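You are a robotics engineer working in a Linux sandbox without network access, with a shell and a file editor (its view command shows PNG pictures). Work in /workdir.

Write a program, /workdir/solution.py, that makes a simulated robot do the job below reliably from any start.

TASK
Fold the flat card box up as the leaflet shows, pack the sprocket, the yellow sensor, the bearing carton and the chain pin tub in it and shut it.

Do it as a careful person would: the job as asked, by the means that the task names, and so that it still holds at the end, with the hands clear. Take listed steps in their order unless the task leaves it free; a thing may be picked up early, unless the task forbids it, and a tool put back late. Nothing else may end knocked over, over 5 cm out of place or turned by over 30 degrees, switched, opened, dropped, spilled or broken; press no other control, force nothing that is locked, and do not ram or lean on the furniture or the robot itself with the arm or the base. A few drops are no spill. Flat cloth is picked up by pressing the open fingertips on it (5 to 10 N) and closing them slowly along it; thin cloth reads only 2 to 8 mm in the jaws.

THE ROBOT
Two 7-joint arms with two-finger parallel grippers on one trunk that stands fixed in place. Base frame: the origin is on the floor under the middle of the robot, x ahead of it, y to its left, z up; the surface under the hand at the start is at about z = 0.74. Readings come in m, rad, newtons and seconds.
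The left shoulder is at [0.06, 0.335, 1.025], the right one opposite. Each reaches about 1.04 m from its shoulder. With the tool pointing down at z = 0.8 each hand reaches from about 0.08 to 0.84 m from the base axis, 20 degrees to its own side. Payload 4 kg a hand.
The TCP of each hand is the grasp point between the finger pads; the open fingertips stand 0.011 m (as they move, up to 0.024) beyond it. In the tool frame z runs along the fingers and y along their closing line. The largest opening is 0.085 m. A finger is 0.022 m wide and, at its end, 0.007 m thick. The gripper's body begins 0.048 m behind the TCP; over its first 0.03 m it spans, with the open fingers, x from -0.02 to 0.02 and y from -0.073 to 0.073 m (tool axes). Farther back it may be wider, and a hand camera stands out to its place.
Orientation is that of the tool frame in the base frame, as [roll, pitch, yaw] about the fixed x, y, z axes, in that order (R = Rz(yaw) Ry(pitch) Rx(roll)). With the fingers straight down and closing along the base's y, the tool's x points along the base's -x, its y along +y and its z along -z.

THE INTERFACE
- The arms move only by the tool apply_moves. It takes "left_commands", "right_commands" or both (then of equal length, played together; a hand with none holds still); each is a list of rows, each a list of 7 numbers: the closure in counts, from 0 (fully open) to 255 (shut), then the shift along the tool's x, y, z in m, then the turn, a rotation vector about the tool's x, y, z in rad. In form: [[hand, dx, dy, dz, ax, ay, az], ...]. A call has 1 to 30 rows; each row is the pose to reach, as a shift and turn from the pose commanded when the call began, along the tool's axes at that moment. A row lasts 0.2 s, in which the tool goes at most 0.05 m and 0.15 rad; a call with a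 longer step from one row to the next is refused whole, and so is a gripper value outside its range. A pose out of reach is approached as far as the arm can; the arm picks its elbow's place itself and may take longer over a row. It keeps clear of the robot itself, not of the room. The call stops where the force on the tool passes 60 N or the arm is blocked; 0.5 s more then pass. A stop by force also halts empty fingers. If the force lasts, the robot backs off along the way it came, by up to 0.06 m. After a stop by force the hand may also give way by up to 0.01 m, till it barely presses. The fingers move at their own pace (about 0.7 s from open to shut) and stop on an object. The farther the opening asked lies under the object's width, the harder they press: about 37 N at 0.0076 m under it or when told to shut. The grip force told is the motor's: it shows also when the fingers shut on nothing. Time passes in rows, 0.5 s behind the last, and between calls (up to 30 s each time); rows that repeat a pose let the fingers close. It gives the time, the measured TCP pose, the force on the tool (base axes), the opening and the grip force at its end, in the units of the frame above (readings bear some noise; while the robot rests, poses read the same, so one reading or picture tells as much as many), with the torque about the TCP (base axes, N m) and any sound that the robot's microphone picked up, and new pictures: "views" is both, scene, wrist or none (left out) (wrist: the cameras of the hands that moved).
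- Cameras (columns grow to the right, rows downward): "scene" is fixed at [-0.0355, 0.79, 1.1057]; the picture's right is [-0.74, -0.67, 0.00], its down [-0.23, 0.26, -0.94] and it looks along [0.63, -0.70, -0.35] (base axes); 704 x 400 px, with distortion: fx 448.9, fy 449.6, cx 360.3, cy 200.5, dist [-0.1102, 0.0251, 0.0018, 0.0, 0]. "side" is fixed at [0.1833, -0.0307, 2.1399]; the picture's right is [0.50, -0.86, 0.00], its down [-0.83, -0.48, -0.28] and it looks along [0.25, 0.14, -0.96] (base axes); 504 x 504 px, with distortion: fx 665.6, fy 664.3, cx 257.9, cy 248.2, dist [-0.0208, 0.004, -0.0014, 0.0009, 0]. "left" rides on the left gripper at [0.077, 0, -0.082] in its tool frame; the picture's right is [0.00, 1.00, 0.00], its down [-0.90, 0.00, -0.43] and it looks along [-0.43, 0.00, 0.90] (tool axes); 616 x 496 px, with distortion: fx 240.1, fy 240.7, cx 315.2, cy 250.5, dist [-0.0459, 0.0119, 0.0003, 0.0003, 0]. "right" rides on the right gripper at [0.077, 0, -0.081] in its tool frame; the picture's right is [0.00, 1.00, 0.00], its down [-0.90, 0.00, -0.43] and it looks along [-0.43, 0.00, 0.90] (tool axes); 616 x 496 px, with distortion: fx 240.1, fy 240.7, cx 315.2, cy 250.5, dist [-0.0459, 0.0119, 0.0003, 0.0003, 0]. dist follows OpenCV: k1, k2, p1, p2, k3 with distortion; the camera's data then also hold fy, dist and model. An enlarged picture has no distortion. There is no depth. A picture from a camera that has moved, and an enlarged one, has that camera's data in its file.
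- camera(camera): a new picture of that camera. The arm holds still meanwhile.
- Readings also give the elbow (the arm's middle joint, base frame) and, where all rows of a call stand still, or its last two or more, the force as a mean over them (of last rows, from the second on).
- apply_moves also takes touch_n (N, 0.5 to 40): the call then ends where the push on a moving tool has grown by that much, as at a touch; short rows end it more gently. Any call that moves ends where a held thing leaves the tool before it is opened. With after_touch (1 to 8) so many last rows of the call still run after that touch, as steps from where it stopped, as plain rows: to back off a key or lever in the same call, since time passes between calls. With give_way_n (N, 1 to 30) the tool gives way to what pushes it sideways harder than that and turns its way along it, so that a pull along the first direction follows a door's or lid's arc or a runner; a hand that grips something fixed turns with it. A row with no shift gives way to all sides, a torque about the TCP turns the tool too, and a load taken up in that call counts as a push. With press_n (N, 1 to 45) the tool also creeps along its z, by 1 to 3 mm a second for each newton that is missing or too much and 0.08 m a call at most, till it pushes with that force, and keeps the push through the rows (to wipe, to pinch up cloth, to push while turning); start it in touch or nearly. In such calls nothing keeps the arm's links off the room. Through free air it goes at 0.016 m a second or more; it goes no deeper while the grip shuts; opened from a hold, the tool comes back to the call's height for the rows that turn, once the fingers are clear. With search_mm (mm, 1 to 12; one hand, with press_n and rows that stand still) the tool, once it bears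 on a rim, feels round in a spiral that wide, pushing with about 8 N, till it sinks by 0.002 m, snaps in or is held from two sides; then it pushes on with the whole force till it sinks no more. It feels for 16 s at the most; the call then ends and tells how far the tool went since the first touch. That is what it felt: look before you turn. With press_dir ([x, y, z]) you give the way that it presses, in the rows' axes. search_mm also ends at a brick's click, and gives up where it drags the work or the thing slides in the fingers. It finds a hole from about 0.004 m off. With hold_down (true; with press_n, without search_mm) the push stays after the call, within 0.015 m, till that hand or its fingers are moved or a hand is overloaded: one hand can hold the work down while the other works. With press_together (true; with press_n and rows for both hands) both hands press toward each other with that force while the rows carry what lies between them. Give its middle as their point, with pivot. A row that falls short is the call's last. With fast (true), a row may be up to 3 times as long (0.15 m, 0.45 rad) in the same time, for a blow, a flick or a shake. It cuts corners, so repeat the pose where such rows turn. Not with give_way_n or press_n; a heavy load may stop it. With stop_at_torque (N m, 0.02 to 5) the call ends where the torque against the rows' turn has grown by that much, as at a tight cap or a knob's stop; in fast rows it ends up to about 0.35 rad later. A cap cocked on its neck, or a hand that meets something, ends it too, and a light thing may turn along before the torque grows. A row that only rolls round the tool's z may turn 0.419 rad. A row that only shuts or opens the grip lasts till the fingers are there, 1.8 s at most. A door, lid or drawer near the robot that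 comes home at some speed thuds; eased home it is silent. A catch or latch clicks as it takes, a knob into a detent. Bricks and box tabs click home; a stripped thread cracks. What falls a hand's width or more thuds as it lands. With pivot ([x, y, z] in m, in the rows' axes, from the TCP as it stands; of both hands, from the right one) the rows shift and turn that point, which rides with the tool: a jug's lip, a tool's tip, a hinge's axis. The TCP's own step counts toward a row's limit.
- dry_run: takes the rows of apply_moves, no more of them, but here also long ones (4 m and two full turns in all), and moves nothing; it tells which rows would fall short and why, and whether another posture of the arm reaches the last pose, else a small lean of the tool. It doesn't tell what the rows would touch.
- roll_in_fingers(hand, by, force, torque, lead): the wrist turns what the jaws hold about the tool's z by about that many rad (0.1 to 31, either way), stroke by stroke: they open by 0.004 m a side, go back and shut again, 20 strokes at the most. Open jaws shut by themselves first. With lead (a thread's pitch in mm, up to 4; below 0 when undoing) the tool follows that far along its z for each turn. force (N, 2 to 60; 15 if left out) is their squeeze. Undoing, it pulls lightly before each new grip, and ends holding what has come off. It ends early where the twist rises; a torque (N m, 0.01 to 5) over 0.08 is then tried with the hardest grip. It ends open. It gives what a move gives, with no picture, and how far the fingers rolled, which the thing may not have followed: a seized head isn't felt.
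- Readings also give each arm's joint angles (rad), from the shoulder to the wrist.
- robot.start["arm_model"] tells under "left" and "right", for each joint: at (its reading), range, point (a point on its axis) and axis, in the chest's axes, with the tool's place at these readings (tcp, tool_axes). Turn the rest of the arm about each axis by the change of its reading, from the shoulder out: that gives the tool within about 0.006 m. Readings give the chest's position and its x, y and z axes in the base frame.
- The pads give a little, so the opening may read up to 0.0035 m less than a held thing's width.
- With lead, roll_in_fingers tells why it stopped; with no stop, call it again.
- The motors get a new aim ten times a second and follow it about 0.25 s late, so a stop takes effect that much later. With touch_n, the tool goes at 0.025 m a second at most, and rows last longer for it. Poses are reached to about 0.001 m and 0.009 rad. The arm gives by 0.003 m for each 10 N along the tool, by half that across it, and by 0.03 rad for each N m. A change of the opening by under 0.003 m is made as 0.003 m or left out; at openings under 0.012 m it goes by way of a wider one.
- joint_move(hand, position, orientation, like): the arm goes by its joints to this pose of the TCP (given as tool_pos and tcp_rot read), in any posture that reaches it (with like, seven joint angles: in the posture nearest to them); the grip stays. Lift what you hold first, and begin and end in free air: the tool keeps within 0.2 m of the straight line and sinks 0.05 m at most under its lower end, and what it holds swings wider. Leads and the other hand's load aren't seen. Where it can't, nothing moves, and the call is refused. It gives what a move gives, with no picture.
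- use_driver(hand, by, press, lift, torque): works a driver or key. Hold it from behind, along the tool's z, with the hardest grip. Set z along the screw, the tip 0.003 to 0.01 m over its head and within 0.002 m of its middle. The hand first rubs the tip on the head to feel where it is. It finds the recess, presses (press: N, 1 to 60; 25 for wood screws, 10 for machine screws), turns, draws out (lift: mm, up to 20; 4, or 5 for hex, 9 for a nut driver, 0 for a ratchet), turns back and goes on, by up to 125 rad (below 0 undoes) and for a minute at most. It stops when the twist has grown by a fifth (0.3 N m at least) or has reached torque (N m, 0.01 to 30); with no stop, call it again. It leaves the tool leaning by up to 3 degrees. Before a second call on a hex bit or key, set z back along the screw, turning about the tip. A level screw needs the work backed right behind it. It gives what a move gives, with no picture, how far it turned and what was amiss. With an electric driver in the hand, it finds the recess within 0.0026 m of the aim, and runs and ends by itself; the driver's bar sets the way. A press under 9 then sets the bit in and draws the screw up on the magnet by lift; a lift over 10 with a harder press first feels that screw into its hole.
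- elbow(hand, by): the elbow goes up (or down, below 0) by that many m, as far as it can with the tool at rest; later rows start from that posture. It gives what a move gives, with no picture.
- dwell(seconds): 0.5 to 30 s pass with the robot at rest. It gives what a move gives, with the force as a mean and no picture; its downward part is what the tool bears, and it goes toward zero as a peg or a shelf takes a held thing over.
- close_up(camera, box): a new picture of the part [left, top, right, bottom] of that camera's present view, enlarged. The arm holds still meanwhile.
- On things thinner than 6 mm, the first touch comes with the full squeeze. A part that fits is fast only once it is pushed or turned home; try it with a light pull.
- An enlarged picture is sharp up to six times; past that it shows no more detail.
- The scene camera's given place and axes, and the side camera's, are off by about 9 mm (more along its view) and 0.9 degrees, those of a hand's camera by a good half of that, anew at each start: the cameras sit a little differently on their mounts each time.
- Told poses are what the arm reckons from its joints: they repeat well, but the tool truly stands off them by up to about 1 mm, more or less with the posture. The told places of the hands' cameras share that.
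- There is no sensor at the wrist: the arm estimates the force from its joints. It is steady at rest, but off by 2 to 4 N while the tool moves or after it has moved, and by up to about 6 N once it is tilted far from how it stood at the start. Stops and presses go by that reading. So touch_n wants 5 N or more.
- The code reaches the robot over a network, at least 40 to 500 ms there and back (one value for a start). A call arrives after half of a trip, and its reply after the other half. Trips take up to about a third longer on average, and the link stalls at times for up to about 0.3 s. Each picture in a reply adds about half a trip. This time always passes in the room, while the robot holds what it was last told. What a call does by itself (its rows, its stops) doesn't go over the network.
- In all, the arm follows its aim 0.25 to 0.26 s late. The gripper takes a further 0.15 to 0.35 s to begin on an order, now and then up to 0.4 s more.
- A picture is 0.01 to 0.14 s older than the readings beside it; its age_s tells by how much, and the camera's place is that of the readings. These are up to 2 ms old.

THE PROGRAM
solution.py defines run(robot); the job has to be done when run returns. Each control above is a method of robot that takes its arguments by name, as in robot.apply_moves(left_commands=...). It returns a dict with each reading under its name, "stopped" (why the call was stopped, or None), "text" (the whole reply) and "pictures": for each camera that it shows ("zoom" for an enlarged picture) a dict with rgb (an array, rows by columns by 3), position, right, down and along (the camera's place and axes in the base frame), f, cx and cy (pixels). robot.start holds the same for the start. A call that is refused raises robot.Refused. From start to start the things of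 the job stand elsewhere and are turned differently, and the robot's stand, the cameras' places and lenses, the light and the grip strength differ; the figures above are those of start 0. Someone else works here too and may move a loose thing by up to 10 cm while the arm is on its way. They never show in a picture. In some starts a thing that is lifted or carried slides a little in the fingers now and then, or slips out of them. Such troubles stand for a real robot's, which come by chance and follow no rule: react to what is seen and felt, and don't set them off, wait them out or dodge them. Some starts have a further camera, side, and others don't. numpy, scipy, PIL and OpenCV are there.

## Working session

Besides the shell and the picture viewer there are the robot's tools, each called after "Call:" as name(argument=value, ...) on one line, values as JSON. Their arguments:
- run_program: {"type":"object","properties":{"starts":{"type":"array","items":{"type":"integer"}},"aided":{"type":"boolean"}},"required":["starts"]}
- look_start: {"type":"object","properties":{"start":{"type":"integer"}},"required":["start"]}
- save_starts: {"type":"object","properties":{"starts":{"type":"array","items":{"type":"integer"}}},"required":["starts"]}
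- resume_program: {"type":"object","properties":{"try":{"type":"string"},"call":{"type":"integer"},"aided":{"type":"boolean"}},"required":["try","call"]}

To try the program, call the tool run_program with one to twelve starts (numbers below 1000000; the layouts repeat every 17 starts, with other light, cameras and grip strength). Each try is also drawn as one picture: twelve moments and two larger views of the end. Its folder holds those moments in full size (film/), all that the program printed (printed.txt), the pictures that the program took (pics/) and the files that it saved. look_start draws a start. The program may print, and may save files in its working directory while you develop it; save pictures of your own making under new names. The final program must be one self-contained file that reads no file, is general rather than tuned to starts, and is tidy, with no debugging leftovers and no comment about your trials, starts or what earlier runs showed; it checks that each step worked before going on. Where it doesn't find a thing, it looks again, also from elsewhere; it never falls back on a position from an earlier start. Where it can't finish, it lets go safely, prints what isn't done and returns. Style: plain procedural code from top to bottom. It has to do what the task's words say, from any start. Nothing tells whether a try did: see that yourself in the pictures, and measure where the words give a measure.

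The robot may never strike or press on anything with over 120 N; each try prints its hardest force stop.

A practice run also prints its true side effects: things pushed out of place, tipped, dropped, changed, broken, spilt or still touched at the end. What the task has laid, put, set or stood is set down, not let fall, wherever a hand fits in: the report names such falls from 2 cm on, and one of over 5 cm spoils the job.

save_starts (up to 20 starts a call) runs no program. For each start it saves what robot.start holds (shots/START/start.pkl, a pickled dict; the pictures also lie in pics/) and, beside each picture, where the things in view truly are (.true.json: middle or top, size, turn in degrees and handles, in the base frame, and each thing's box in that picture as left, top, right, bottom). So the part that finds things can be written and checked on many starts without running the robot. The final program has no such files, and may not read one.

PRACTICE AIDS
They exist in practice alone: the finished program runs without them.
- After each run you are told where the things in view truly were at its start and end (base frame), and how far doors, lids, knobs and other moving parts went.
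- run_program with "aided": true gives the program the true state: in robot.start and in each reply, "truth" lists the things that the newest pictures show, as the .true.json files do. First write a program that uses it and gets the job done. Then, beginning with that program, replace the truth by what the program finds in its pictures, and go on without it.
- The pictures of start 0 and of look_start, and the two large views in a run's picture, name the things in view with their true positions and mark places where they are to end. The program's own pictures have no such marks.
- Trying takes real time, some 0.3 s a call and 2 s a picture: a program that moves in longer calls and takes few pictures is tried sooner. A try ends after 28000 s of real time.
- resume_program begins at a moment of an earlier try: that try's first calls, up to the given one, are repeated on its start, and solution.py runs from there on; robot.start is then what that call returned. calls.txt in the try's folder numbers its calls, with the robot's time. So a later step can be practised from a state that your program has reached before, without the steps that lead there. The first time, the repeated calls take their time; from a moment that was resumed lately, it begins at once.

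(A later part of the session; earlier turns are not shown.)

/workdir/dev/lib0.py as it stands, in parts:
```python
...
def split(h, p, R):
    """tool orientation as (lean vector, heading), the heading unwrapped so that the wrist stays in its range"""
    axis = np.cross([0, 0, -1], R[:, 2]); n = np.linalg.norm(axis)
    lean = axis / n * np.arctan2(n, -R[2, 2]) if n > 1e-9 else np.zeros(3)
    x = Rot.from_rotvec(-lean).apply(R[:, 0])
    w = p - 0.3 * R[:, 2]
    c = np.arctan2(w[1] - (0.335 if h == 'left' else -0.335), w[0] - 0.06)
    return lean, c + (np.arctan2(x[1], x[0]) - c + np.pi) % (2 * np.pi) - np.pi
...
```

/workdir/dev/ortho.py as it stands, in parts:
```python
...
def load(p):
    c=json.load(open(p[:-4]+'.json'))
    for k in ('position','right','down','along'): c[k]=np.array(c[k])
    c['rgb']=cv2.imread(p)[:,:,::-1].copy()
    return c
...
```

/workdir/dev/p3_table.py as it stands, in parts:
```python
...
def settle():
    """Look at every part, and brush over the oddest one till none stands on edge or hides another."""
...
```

```bash
cd /workdir && sed -n 840,1240p solution.py
```

```text
def make_room():
    """Find everything, clear the parts away from the blank and bring it to where both hands can work on it."""
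    get_ready()
    for _ in range(TRIES):
        views = survey(HANDS, PARTS)
        seen = calibrate('left', views)
        stand_aside('left')
        if seen and calibrate('right', views):
            break
    else:
        raise RuntimeError('the blank cannot be measured')
    note_parts(views)
    state['room'] = free_room(views)
    state['goal'] = work_place(state['room'])
    bring_into_place()


# ---------------------------------------------------------------- folding

def other(hand):
    return HANDS[1 - HANDS.index(hand)]


def hold_down(hand, spot, lean, toward, v, *creases):
    """Hold the card down at `spot` with a leaning hand, and look at the box from over `v` with the other."""
    state['hold'] = hand, spot, lean, toward, v
    rotation = aim(0, lean, toward)
    for _ in range(TRIES):
        if (abs(state['frame'] - state['goal']) > (30, 35, 10)).any():
            bring_into_place()
        stand_aside(other(hand))
        rise(hand)
        move(hand, [tip([*spot, CLEAR], rotation), tip([*spot, 60], rotation)])
        free = not move(hand, [tip([*spot, 14], rotation)], touch_n=10)['stopped']
        if free:
            press(hand, 40, -UP, [shifted(hand)] * 4, hold_down=True)
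        if inspect(other(hand), v, *creases) and free:
            return
    raise RuntimeError('the box is not where the hands expect it')


def measure(*creases):
    """Look at the held box again and return the smallest angle of the named creases."""
    if not inspect(other(state['hold'][0]), state['hold'][-1], *creases):
        hold_down(*state['hold'], *creases)
    return min(state['angles'][crease] for crease in creases)


def on_flap(flap, distance, height):
    """The pose with the tip of the outer finger's pad at `distance` out from a flap's crease and at `height`."""
    crease, out, _, opening, lean = flap
    return tip(crease + distance * out + height * UP, aim(90 * abs(out[0]), lean, heading(out)), opening, pad=-out)


def lift_edge(hand, flap, angle):
    """Press a rubber pad against the edge of a flat flap and take it up by `angle`, so that it stays a little open."""
    _, out, width, _, _ = flap
    move(hand, [on_flap(flap, width + 7, CLEAR), on_flap(flap, width + 7, 5)])
    move(hand, [on_flap(flap, width + 7, -1), on_flap(flap, width + 2, 0), on_flap(flap, width - 4.5, 0)], step=4)
    arc = [shifted(hand, width * (sin(a) * UP - (1 - cos(a)) * out)) for a in np.arange(3, angle + 1, 3)]
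    press(hand, 15, -out, [shifted(hand)] * 6 + arc)
    wait(1.5)
    move(hand, [on_flap(flap, width + 12, width * sin(angle))])
    sync(hand)


def push_over(hand, flap, angle, seconds):
    """Get under the edge of a flap that stands a little open and bend it to `angle` for a while, as card springs back."""
    width = flap[2]
    radius = width - 9
    move(hand, [on_flap(flap, width + 12, CLEAR), on_flap(flap, width + 12, 15), on_flap(flap, width + 12, 2)])
    up = [on_flap(flap, width * cos(a) - 1, np.clip(width * sin(a) - 10, 2, radius)) for a in range(15, 80, 10)]
    over = [on_flap(flap, radius * cos(a) + 1.5 * sin(a), 1.5 + radius * sin(a) - 1.5 * cos(a)) for a in np.linspace(85, angle, 6)]
    move(hand, up + over, step=12)
    wait(seconds)
    move(hand, over[::-1] + [on_flap(flap, 20, radius), on_flap(flap, 20, CLEAR)], step=20)


def fold_flap(name, along, width, hold, over, seconds, least):
    """Stand a flap up with the left hand while the right one holds the card down beside it."""
    _, crease, out, _ = PANELS[name]
    flap = (vec(crease[0], crease[1] + along, 0), out, width, 56, 6)
    state['loose'] |= {child for child in PANELS if PANELS[child][0] == name}
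    hold_down('right', *hold, np.clip(flap[0][1] + 25, 60, 270), name)
    for attempt in range(TRIES):
        if state['angles'][name] < least - 20:
            lift_edge('left', flap, 39)
            measure(name)
        push_over('left', flap, over + 3 * attempt, seconds)
        if measure(name) >= least:
            return
    raise RuntimeError(f'the {name} does not stay up')


def fold_ear(hand, side, end):
    """Sweep an ear in with the inner finger and run on along the wall, which bends the ear right back."""
    def at(u, v, z=16):
        return tip([side * u, end * v, z], aim(90), 27, pad=vec(-side, 0, 0))

    move(hand, [at(155, 135, CLEAR), at(155, 135, 30), at(155, 135)])
    move(hand, [at(103, 128), at(103, 96), at(97.5, 88), at(97.5, 38)], step=12)
    wait(2.5)
    move(hand, [at(98, 104), at(98, 112, 30), at(98, 112, CLEAR)], step=20)


def fold_ears(hand, end):
    """Fold in the two ears at the back (end 1) or at the front (end -1)."""
    ears = {side: f'{name} {"back" if end > 0 else "front"} ear' for side, name in ((-1, 'near'), (1, 'far'))}
    hold_down(other(hand), (0, -115 * end), 30, -90 * end, 50 * end)
    for _ in range(TRIES):
        for side, ear in ears.items():
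            if state['angles'].get(ear, 0) < 70:
                fold_ear(hand, side, end)
                state['angles'][ear] = 86
        if measure(*ears.values()) >= 70:
            return
    raise RuntimeError('the ears do not stay folded in')


def at_front(inward, height, lean, opening, pad=None):
    """A pose of the right hand at `inward` from the front wall's crease, with the wrist leant out by `lean`."""
    return tip([15, inward - 91.5, height], aim(0, lean, -90), opening, pad)


def raise_front():
    """Push the lifted inner wall upright, pinch it and carry it up, which bends the front wall's crease."""
    hand, inward = 'right', vec(0, 1, 0)
    move(hand, [at_front(-112, height, 8, 42, inward) for height in (CLEAR, 20, 6)])
    move(hand, [at_front(-98, 6, 8, 42, inward), at_front(-88, 18, 8, 42, inward), at_front(-72, 29, 0, 42, inward)], step=12)
    move(hand, [at_front(-51, 27, 0, 0)] * 6)
    way = []
    for part in np.linspace(0, 1, 12)[1:]:
        wall, top, lean = 5 + 83 * part, 40 * part - 25, 20 * part
        way.append(at_front(-47.8 * cos(wall) + 7 * sin(top) + 15 * sin(lean), 1.5 + 47.8 * sin(wall) + 7 * cos(top) + 15 * cos(lean), -lean, 0))
    move(hand, way)
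    wait(6)
    move(hand, [shifted(hand, opening=42)] * 4 + [at_front(-30, 75, 0, 42), at_front(-35, 115, 0, 42), at_front(-110, 115, 15, 42)], step=25)
    sync(hand)
    state['angles'].update({'wall top': 32, 'inner wall': 5})


def roll_front():
    """Stand the front wall up with the outer finger, roll the inner wall over the ears with the other and squeeze the two.

    If the inner wall's tabs stick on the floor, a squeeze at a slant bends it farther.
    """
    hand, outward = 'right', vec(0, -1, 0)
    move(hand, [at_front(-80, 130, 15, 55, outward), at_front(-80, 68, 40, 55, outward)])
    move(hand, [at_front(*place, outward) for place in ((-10, 72, 40, 55), (38, 73, 40, 55), (38, 54, 15, 46))], step=12)
    places = (36, 45, 15, 44), (31, 34, 10, 37), (21, 26, 5, 25), (13, 21, 0, 16)
    move(hand, [at_front(*place, outward) for place in places for _ in range(7)] + [at_front(3.5, 19, 0, 0)] * 6, step=8)
    if 16.5 < gap(hand) < 30:
        move(hand, [at_front(15, 17, 0, 34)] * 3 + [at_front(7, 16, -20, 46)] * 3 + [at_front(2, 17, -20, 0)] * 8, step=8)
        move(hand, [at_front(3.5, 17, lean, 0) for lean in (-15, -10, -5, 0) for _ in range(3)])
    return 6 < gap(hand) <= 16.5


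def seat_tabs():
    """Press on the doubled wall while the other hand eases and squeezes it, which walks its tabs into the floor's slots."""
    leant = aim(90, 32, 180)
    rise('left')
    move('left', [tip([-80, -55, CLEAR], leant), tip([-68, -86.5, 80], leant), tip([-68, -86.5, 63], leant)])
    press('left', 30, -UP, [shifted('left')] * 8, hold_down=True)
    for _ in range(2 * TRIES):
        grip('right', 13)
        grip('right', 0)
        if state['clicks'] >= 2:
            break
    grip('right', 30)
    press('left', 36, -UP, [shifted('left')] * 15)
    rise('right')
    stand_aside('left')


def hold_for_front():
    state['loose'] |= {'front wall', 'wall top', 'inner wall'}
    hold_down('left', (0, 55), 22, 90, -90)


def stand_front():
    hold_for_front()
    for attempt in range(TRIES):
        if attempt == 0 or measure('wall top') < 12:
            lift_edge('right', (vec(0, -141, 0), vec(0, -1, 0), 50.5, 42, 8), 51)
            measure('wall top')
        raise_front()
        if measure('front wall') > 30:
            return
    raise RuntimeError('the front wall does not stay up')


def lock_front():
    for attempt in range(TRIES):
        hold_for_front()
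        if roll_front():
            seat_tabs()
        else:
            grip('right', 70)
        state['angles'].update({'wall top': 90, 'inner wall': 90})
        inspect('right', -90, 'front wall')
        if state['angles']['front wall'] > 80 and (state['clicks'] >= 2 or attempt > 0):
            state['angles'].update({name: 90 for name in state['loose']})
            state['loose'].clear()
            return
        state['angles'].update({'wall top': 50, 'inner wall': 55})
    raise RuntimeError('the front wall does not lock')


def raise_lid():
    """Carry the lid up by its near wing, which bends the back wall's crease and leaves the lid half open."""
    def at(angle, opening=0, off=20, along=143.5):
        place = [-84.5, 91.5 + along * cos(angle) - off * sin(angle), 1.5 + along * sin(angle) + off * cos(angle)]
        return tip(place, aim(90, 45 - angle, 90), opening)

    hand = 'left'
    for _ in range(TRIES):
        hold_down('right', (45, 5), 22, -60, 200)
        move(hand, [at(0, 30, 90, 200), at(0, 30)])
        move(hand, [at(0)] * 5)
        move(hand, [at(angle) for angle in range(4, 81, 4)])
        wait(8)
        move(hand, [at(angle) for angle in (70, 60, 50, 42)] + [at(42, 30)] * 4 + [at(42, 30, 75)])
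        sync(hand)
        rise(hand, 250)
        state['loose'].add('lid')
        if inspect(hand, 170, 'back wall', height=260) and state['angles']['back wall'] > 22:
            return
    raise RuntimeError('the lid does not stay up')


# ---------------------------------------------------------------- packing and shutting

# for each part: where it goes in the box, and a spin of the hand that leaves room for the fingers there
LAYOUT = {'sprocket': ((-39, 38), 45), 'yellow sensor': ((40, 42), 0),
          'bearing carton': ((-34, -36), 90), 'chain pin tub': ((40, -34), 45)}


def is_packed(name):
    """Whether a part is in the box, set down there or slipped into its own corner, where the fingers cannot get round it."""
    offset = to_box(state['parts'][name][0])[:2] * np.sign(LAYOUT[name][0])
    return abs(offset).max() < 66 and (name in state['packed'] or offset.min() > 68 - PARTS[name][0] / 2)


def pack():
    """Fill the back row first, so that no part is carried over another."""
    stand_aside('left')
    for _ in range(len(PARTS) + 2 * TRIES):
        if inspect('right', -10):
            seen = note_parts([state['view']])
            missing = [name for name in LAYOUT if name not in seen or not is_packed(name)]
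            if not missing:
                return
            spot, spin = LAYOUT[missing[0]]
            if carry(missing[0], vec(*spot, 0), spin):
                state['packed'].add(missing[0])
    raise RuntimeError('not all parts are in the box')


def behind_lid(angle, radius=120):
    """The left fingers against the back of the lid, which is bent by `angle` from the upright back wall."""
    return tip([0, 102.5 - radius * sin(angle) + 1.5 * cos(angle), 49.5 + radius * cos(angle) + 1.5 * sin(angle)], aim(90))


def before_box(v, z):
    """The right fingers pointing at the box from the front."""
    return tip([0, v, z], aim(0, 60, -90))


def on_tuck(gape, bend):
    """The right fingers against the tuck, bent by `bend`, while the lid is `gape` short of shut.

    They rise along the tuck as it bends, which wedges the lid against the left hand, so that the box cannot slide away.
    """
    radius = min(np.interp(bend, [50, 74, 110], [33, 43, 32]), 170.5 * sin(gape) - 7)
    v = 91.5 - 170.5 * cos(gape) - radius * cos(bend - gape) - 1.5 * sin(bend - gape)
    z = 49.5 + 170.5 * sin(gape) - radius * sin(bend - gape) + 1.5 * cos(bend - gape)
    return before_box(v - 3.3, z + 5.6)


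def swing_lid():
    """Swing the lid most of the way over with the left hand while the right one backs the box.

    A lid that has been bent before is pushed low on the back wall first, or its wings would land on the ears.
    """
    upright = aim(90)
    move('right', [before_box(-125, CLEAR), before_box(-125, 33), before_box(-97.5, 33)])
    rise('left', 220)
    move('left', [tip([0, 335, 220], upright), tip([0, 335, 50], upright)])
    if state['angles'].get('lid', 0) > 25:
        move('left', [tip([0, v, z], upright) for v, z in ((150, 30), (104, 30), (104, 53))], step=20)
        move('left', [behind_lid(55, 15), behind_lid(68, 40), behind_lid(68)], step=12)
    else:
        move('left', [tip([0, 103.5 + 218 * cos(a), 218 * sin(a) - 50 + a / 5], upright) for a in range(25, 91, 5)], step=20)
        move('left', [behind_lid(a, np.interp(a, [0, 60], [140, 120])) for a in range(5, 69, 7)], step=12)
    move('right', [before_box(-122, 38), before_box(-125, 88)])


def steer_tuck(bend):
    """Bend the tuck in with the right hand and lead it well down behind the front wall while the left hand lowers the lid."""
    move('right', [on_tuck(22, angle) for angle in np.linspace(50, bend, 6)], step=8)
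    gapes = np.linspace(22, 9, 11)
    play({'left': [behind_lid(90 - gape) for gape in gapes], 'right': [on_tuck(gape, bend) for gape in gapes]})


def free_tuck():
    """Bear on the lid near its hinge, which holds the box, and push in a tuck that has caught on the front wall."""
    move('right', [before_box(-125, 130), before_box(-125, 60)])
    move('left', [behind_lid(40, 180), behind_lid(50, 40), behind_lid(72, 40)])
    press('left', 12, -UP, [shifted('left')] * 8, hold_down=True)
    move('right', [before_box(-95, 60), before_box(-73, 60)], step=4)
    press('left', 20, -UP, [shifted('left')] * 8)
    rise('left')
    move('left', [behind_lid(72)])


def press_lid():
    move('right', [shifted('right', (0, -40, 10))], step=8)
    move('left', [behind_lid(86), behind_lid(90.6)], step=4, touch_n=20)
    wait(5)
    move('left', [shifted('left', 60 * UP)], step=10)


def shut_box():
    for attempt in range(TRIES):
        inspect('right', -30, height=260)
        if state['angles'].get('lid', 0) > 66:
            free_tuck()
        else:
            swing_lid()
            steer_tuck(110 + 4 * attempt)
        press_lid()
        stand_aside('right')
        state['angles'].update({'back wall': 88, 'lid': 92, 'tuck': 87})
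        state['loose'].clear()
        rise('left', 250)
        wait(5)
        seen = any(inspect('left', 0, u=50, height=230) for _ in range(2))
        angle = state['angles']['lid'] = likeliest_angle(state['view'], 'lid', range(0, 93, 2))
        stand_aside('left')
        if seen and angle > 86:
            return
        if angle <= 66:
            state['angles'].update({'back wall': 50, 'lid': 50, 'tuck': 64})
        state['loose'] = {'back wall', 'lid', 'tuck', 'near wing', 'far wing'}
    raise RuntimeError('the lid does not stay shut')


# ---------------------------------------------------------------- the job

STEPS = [('making room', make_room),
         ('the near side', fold_flap, 'near side', 10, 48, ((60, 0), 40, -70), 153, 15, 83),
         ('the far side', fold_flap, 'far side', 10, 48, ((-55, 0), 40, -90), 153, 15, 83),
         ('the back ears', fold_ears, 'left', 1),
         ('the front ears', fold_ears, 'right', -1),
         ('standing the front wall up', stand_front),
         ('locking the front wall', lock_front),
         ('the near wing', fold_flap, 'near wing', 235, 40, ((55, 220), 40, -100), 162, 12, 88),
         ('the far wing', fold_flap, 'far wing', 235, 40, ((-50, 220), 40, -100), 162, 12, 88),
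         ('the tuck', fold_flap, 'tuck', 0, 40, ((0, 190), 35, -100), 115, 8, 55),
         ('raising the lid', raise_lid),
         ('packing the parts', pack),
         ('shutting the box', shut_box)]


def let_go(hand):
    """Set down what the hand holds, open it and take it clear."""
    sync(hand)
    if state[hand][2] == 0 and gap(hand) > 1.5:
        if any(abs(gap(hand) - side) < 3 for size in PARTS.values() for side in size[:2]):
            move(hand, [shifted(hand, -fingertips(hand)[2] * UP)], touch_n=7)
        grip(hand, gap(hand) + 20)
    stand_aside(hand)


def succeeds(name, step, *arguments):
    try:
        step(*arguments)
        return True
    except (RuntimeError, state['robot'].Refused) as trouble:
        print(f'Trouble with {name}: {trouble}.')
        return False


def run(robot):
    begin(robot)
    for number, step in enumerate(STEPS):
        for _ in range(2):
            if succeeds(*step):
                break
            for hand in sorted(HANDS, key=gap, reverse=True):
                succeeds(f'clearing the {hand} hand', let_go, hand)
        else:
            print(f'Not done: {", ".join(name for name, *_ in STEPS[number:])}.')
            return
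    print('The box is folded, packed and shut.')
```

```bash
cd /workdir && head -c 1200 runs/107_start418/calls.txt; echo; for d in runs/106_start* runs/107_start*; do echo "$d held-left: $(grep -c -i 'held thing' $d/calls.txt) thud: $(grep -c -i thud $d/calls.txt)"; done
```

```text
1 8.9 s joint_move
2 17.0 s joint_move
3 19.6 s apply_moves
4 20.6 s apply_moves
5 22.9 s apply_moves
6 23.0 s camera
7 24.4 s apply_moves
8 24.5 s camera
9 27.1 s apply_moves
10 27.2 s camera
11 29.3 s apply_moves
12 29.4 s camera
13 33.4 s apply_moves
14 35.2 s apply_moves
15 37.5 s apply_moves
16 37.6 s camera
17 40.5 s apply_moves
18 40.8 s camera
19 45.6 s apply_moves
20 45.7 s camera
21 49.8 s apply_moves
22 52.8 s apply_moves
23 52.9 s camera
24 55.8 s apply_moves
25 55.9 s camera
26 60.6 s apply_moves
27 60.8 s camera
28 64.4 s apply_moves
29 64.5 s camera
30 66.3 s apply_moves
31 68.3 s apply_moves
32 70.3 s apply_moves
33 71.3 s apply_moves
34 72.3 s apply_moves
35 75.5 s apply_moves
36 76.7 s apply_moves
37 77.9 s apply_moves
38 79.1 s apply_moves
39 79.2 s camera
40 81.7 s apply_moves
41 81.9 s camera
42 83.6 s apply_moves
43 86.5 s apply_moves
44 89.1 s apply_moves
45 90.1 s apply_moves
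46 91.8 s apply_moves
47 95.0 s apply_moves
48 96.2 s apply_moves
49 97.4 s apply_moves
50 98.6 s apply_moves
51 98.7 s camera
52 101.3 s apply_moves
53 101.4 s camera
54 103.4 s apply_moves
55 105.5 s apply_moves
56 107.2 s apply_moves
57 108.2 s apply_moves
58 110.6 s apply_moves
59 1
runs/106_start408 held-left: 0 thud: 0
runs/106_start409 held-left: 0 thud: 0
runs/106_start410 held-left: 0 thud: 0
runs/106_start411 held-left: 0 thud: 0
runs/106_start412 held-left: 0 thud: 0
runs/106_start413 held-left: 0 thud: 0
runs/106_start414 held-left: 0 thud: 0
runs/106_start415 held-left: 0 thud: 0
runs/106_start416 held-left: 0 thud: 0
runs/107_start417 held-left: 0 thud: 0
runs/107_start418 held-left: 0 thud: 0
runs/107_start419 held-left: 0 thud: 0
runs/107_start420 held-left: 0 thud: 0
runs/107_start421 held-left: 0 thud: 0
runs/107_start422 held-left: 0 thud: 0
runs/107_start423 held-left: 0 thud: 0
runs/107_start424 held-left: 0 thud: 0
```

```bash
cd /workdir && cat > tmp/ret.py <<'E'
import glob,cv2,numpy as np,sys,json
# settle() begins with two survey looks of the right hand at x ~ 0.33 and 0.57, y ~ -0.18: show the two pictures before
rows=[]
for d in sorted(glob.glob('runs/106_start*'))+sorted(glob.glob('runs/107_start*')):
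    n=open(d+'/printed.txt').read().count('looking again')
    if not n: continue
    fs=sorted(glob.glob(d+'/pics/*_right.png'))
    P=[np.array(json.load(open(f[:-4]+'.json'))['position']) for f in fs]
    first=[p for f,p in zip(fs,P) if int(f.split('/')[-1][:3])>0][0]
    hits=[i for i,p in enumerate(P) if np.linalg.norm(p-first)<0.004 and int(fs[i].split('/')[-1][:3])>30]
    last=-99;ev=[]
    for i in hits:
        ev.append(i)
    print(d,n,[fs[i].split('/')[-1][:3] for i in ev])
    for i in ev:
        ims=[]
        for j in (i-2,i-1):
            im=cv2.imread(fs[j]); im=cv2.resize(im[:380],(400,247),interpolation=cv2.INTER_AREA)
            cv2.putText(im,d[-3:]+' '+fs[j].split('/')[-1][:3],(4,16),0,0.55,(0,255,255),1); ims.append(im)
        rows.append(np.hstack(ims))
while len(rows)%2: rows.append(np.zeros_like(rows[0]))
cv2.imwrite('tmp/ret.png',np.vstack([np.hstack(rows[i:i+2]) for i in range(0,len(rows),2)]))
E
python3 tmp/ret.py
```

```text
runs/106_start408 1 ['362']
runs/106_start411 1 ['049']
runs/106_start415 2 ['382', '433']
runs/106_start416 2 ['068', '401']
runs/107_start418 2 ['456', '485']
runs/107_start419 1 ['424']
runs/107_start424 1 ['365']
```

View /workdir/tmp/ret.png

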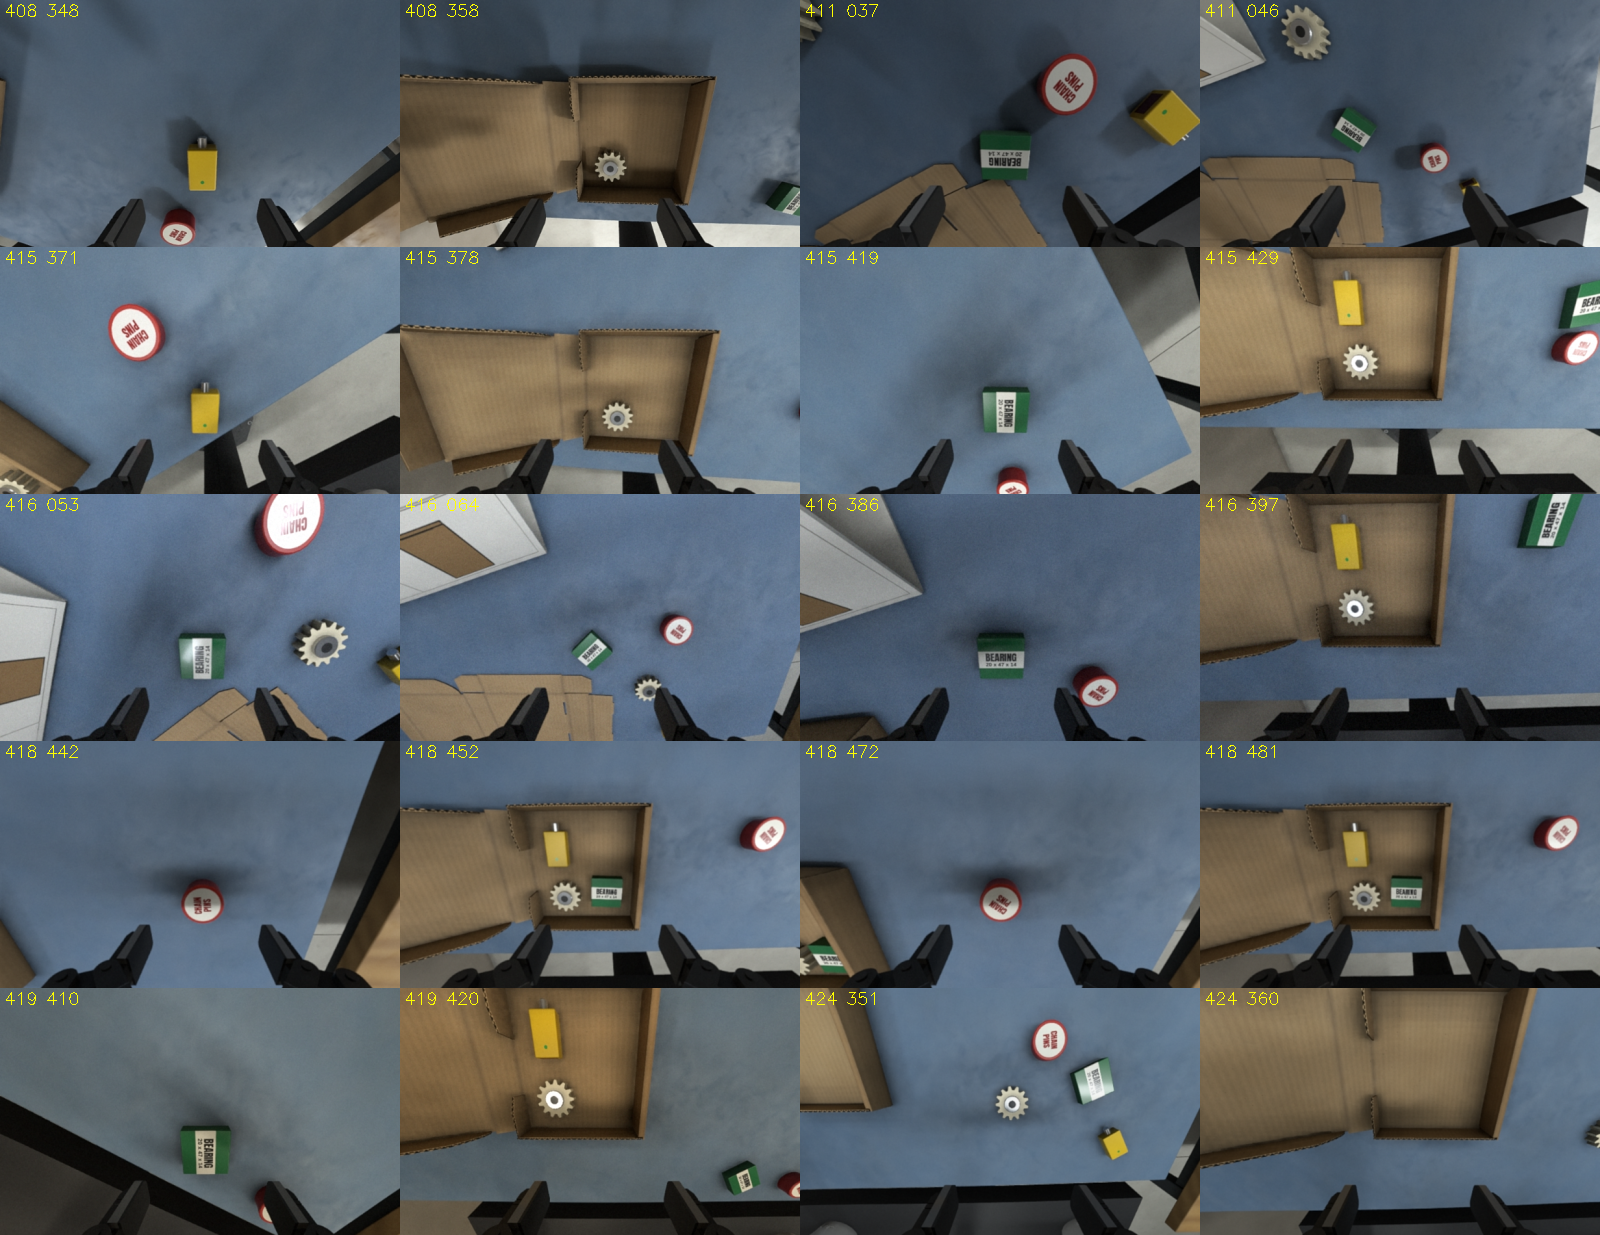

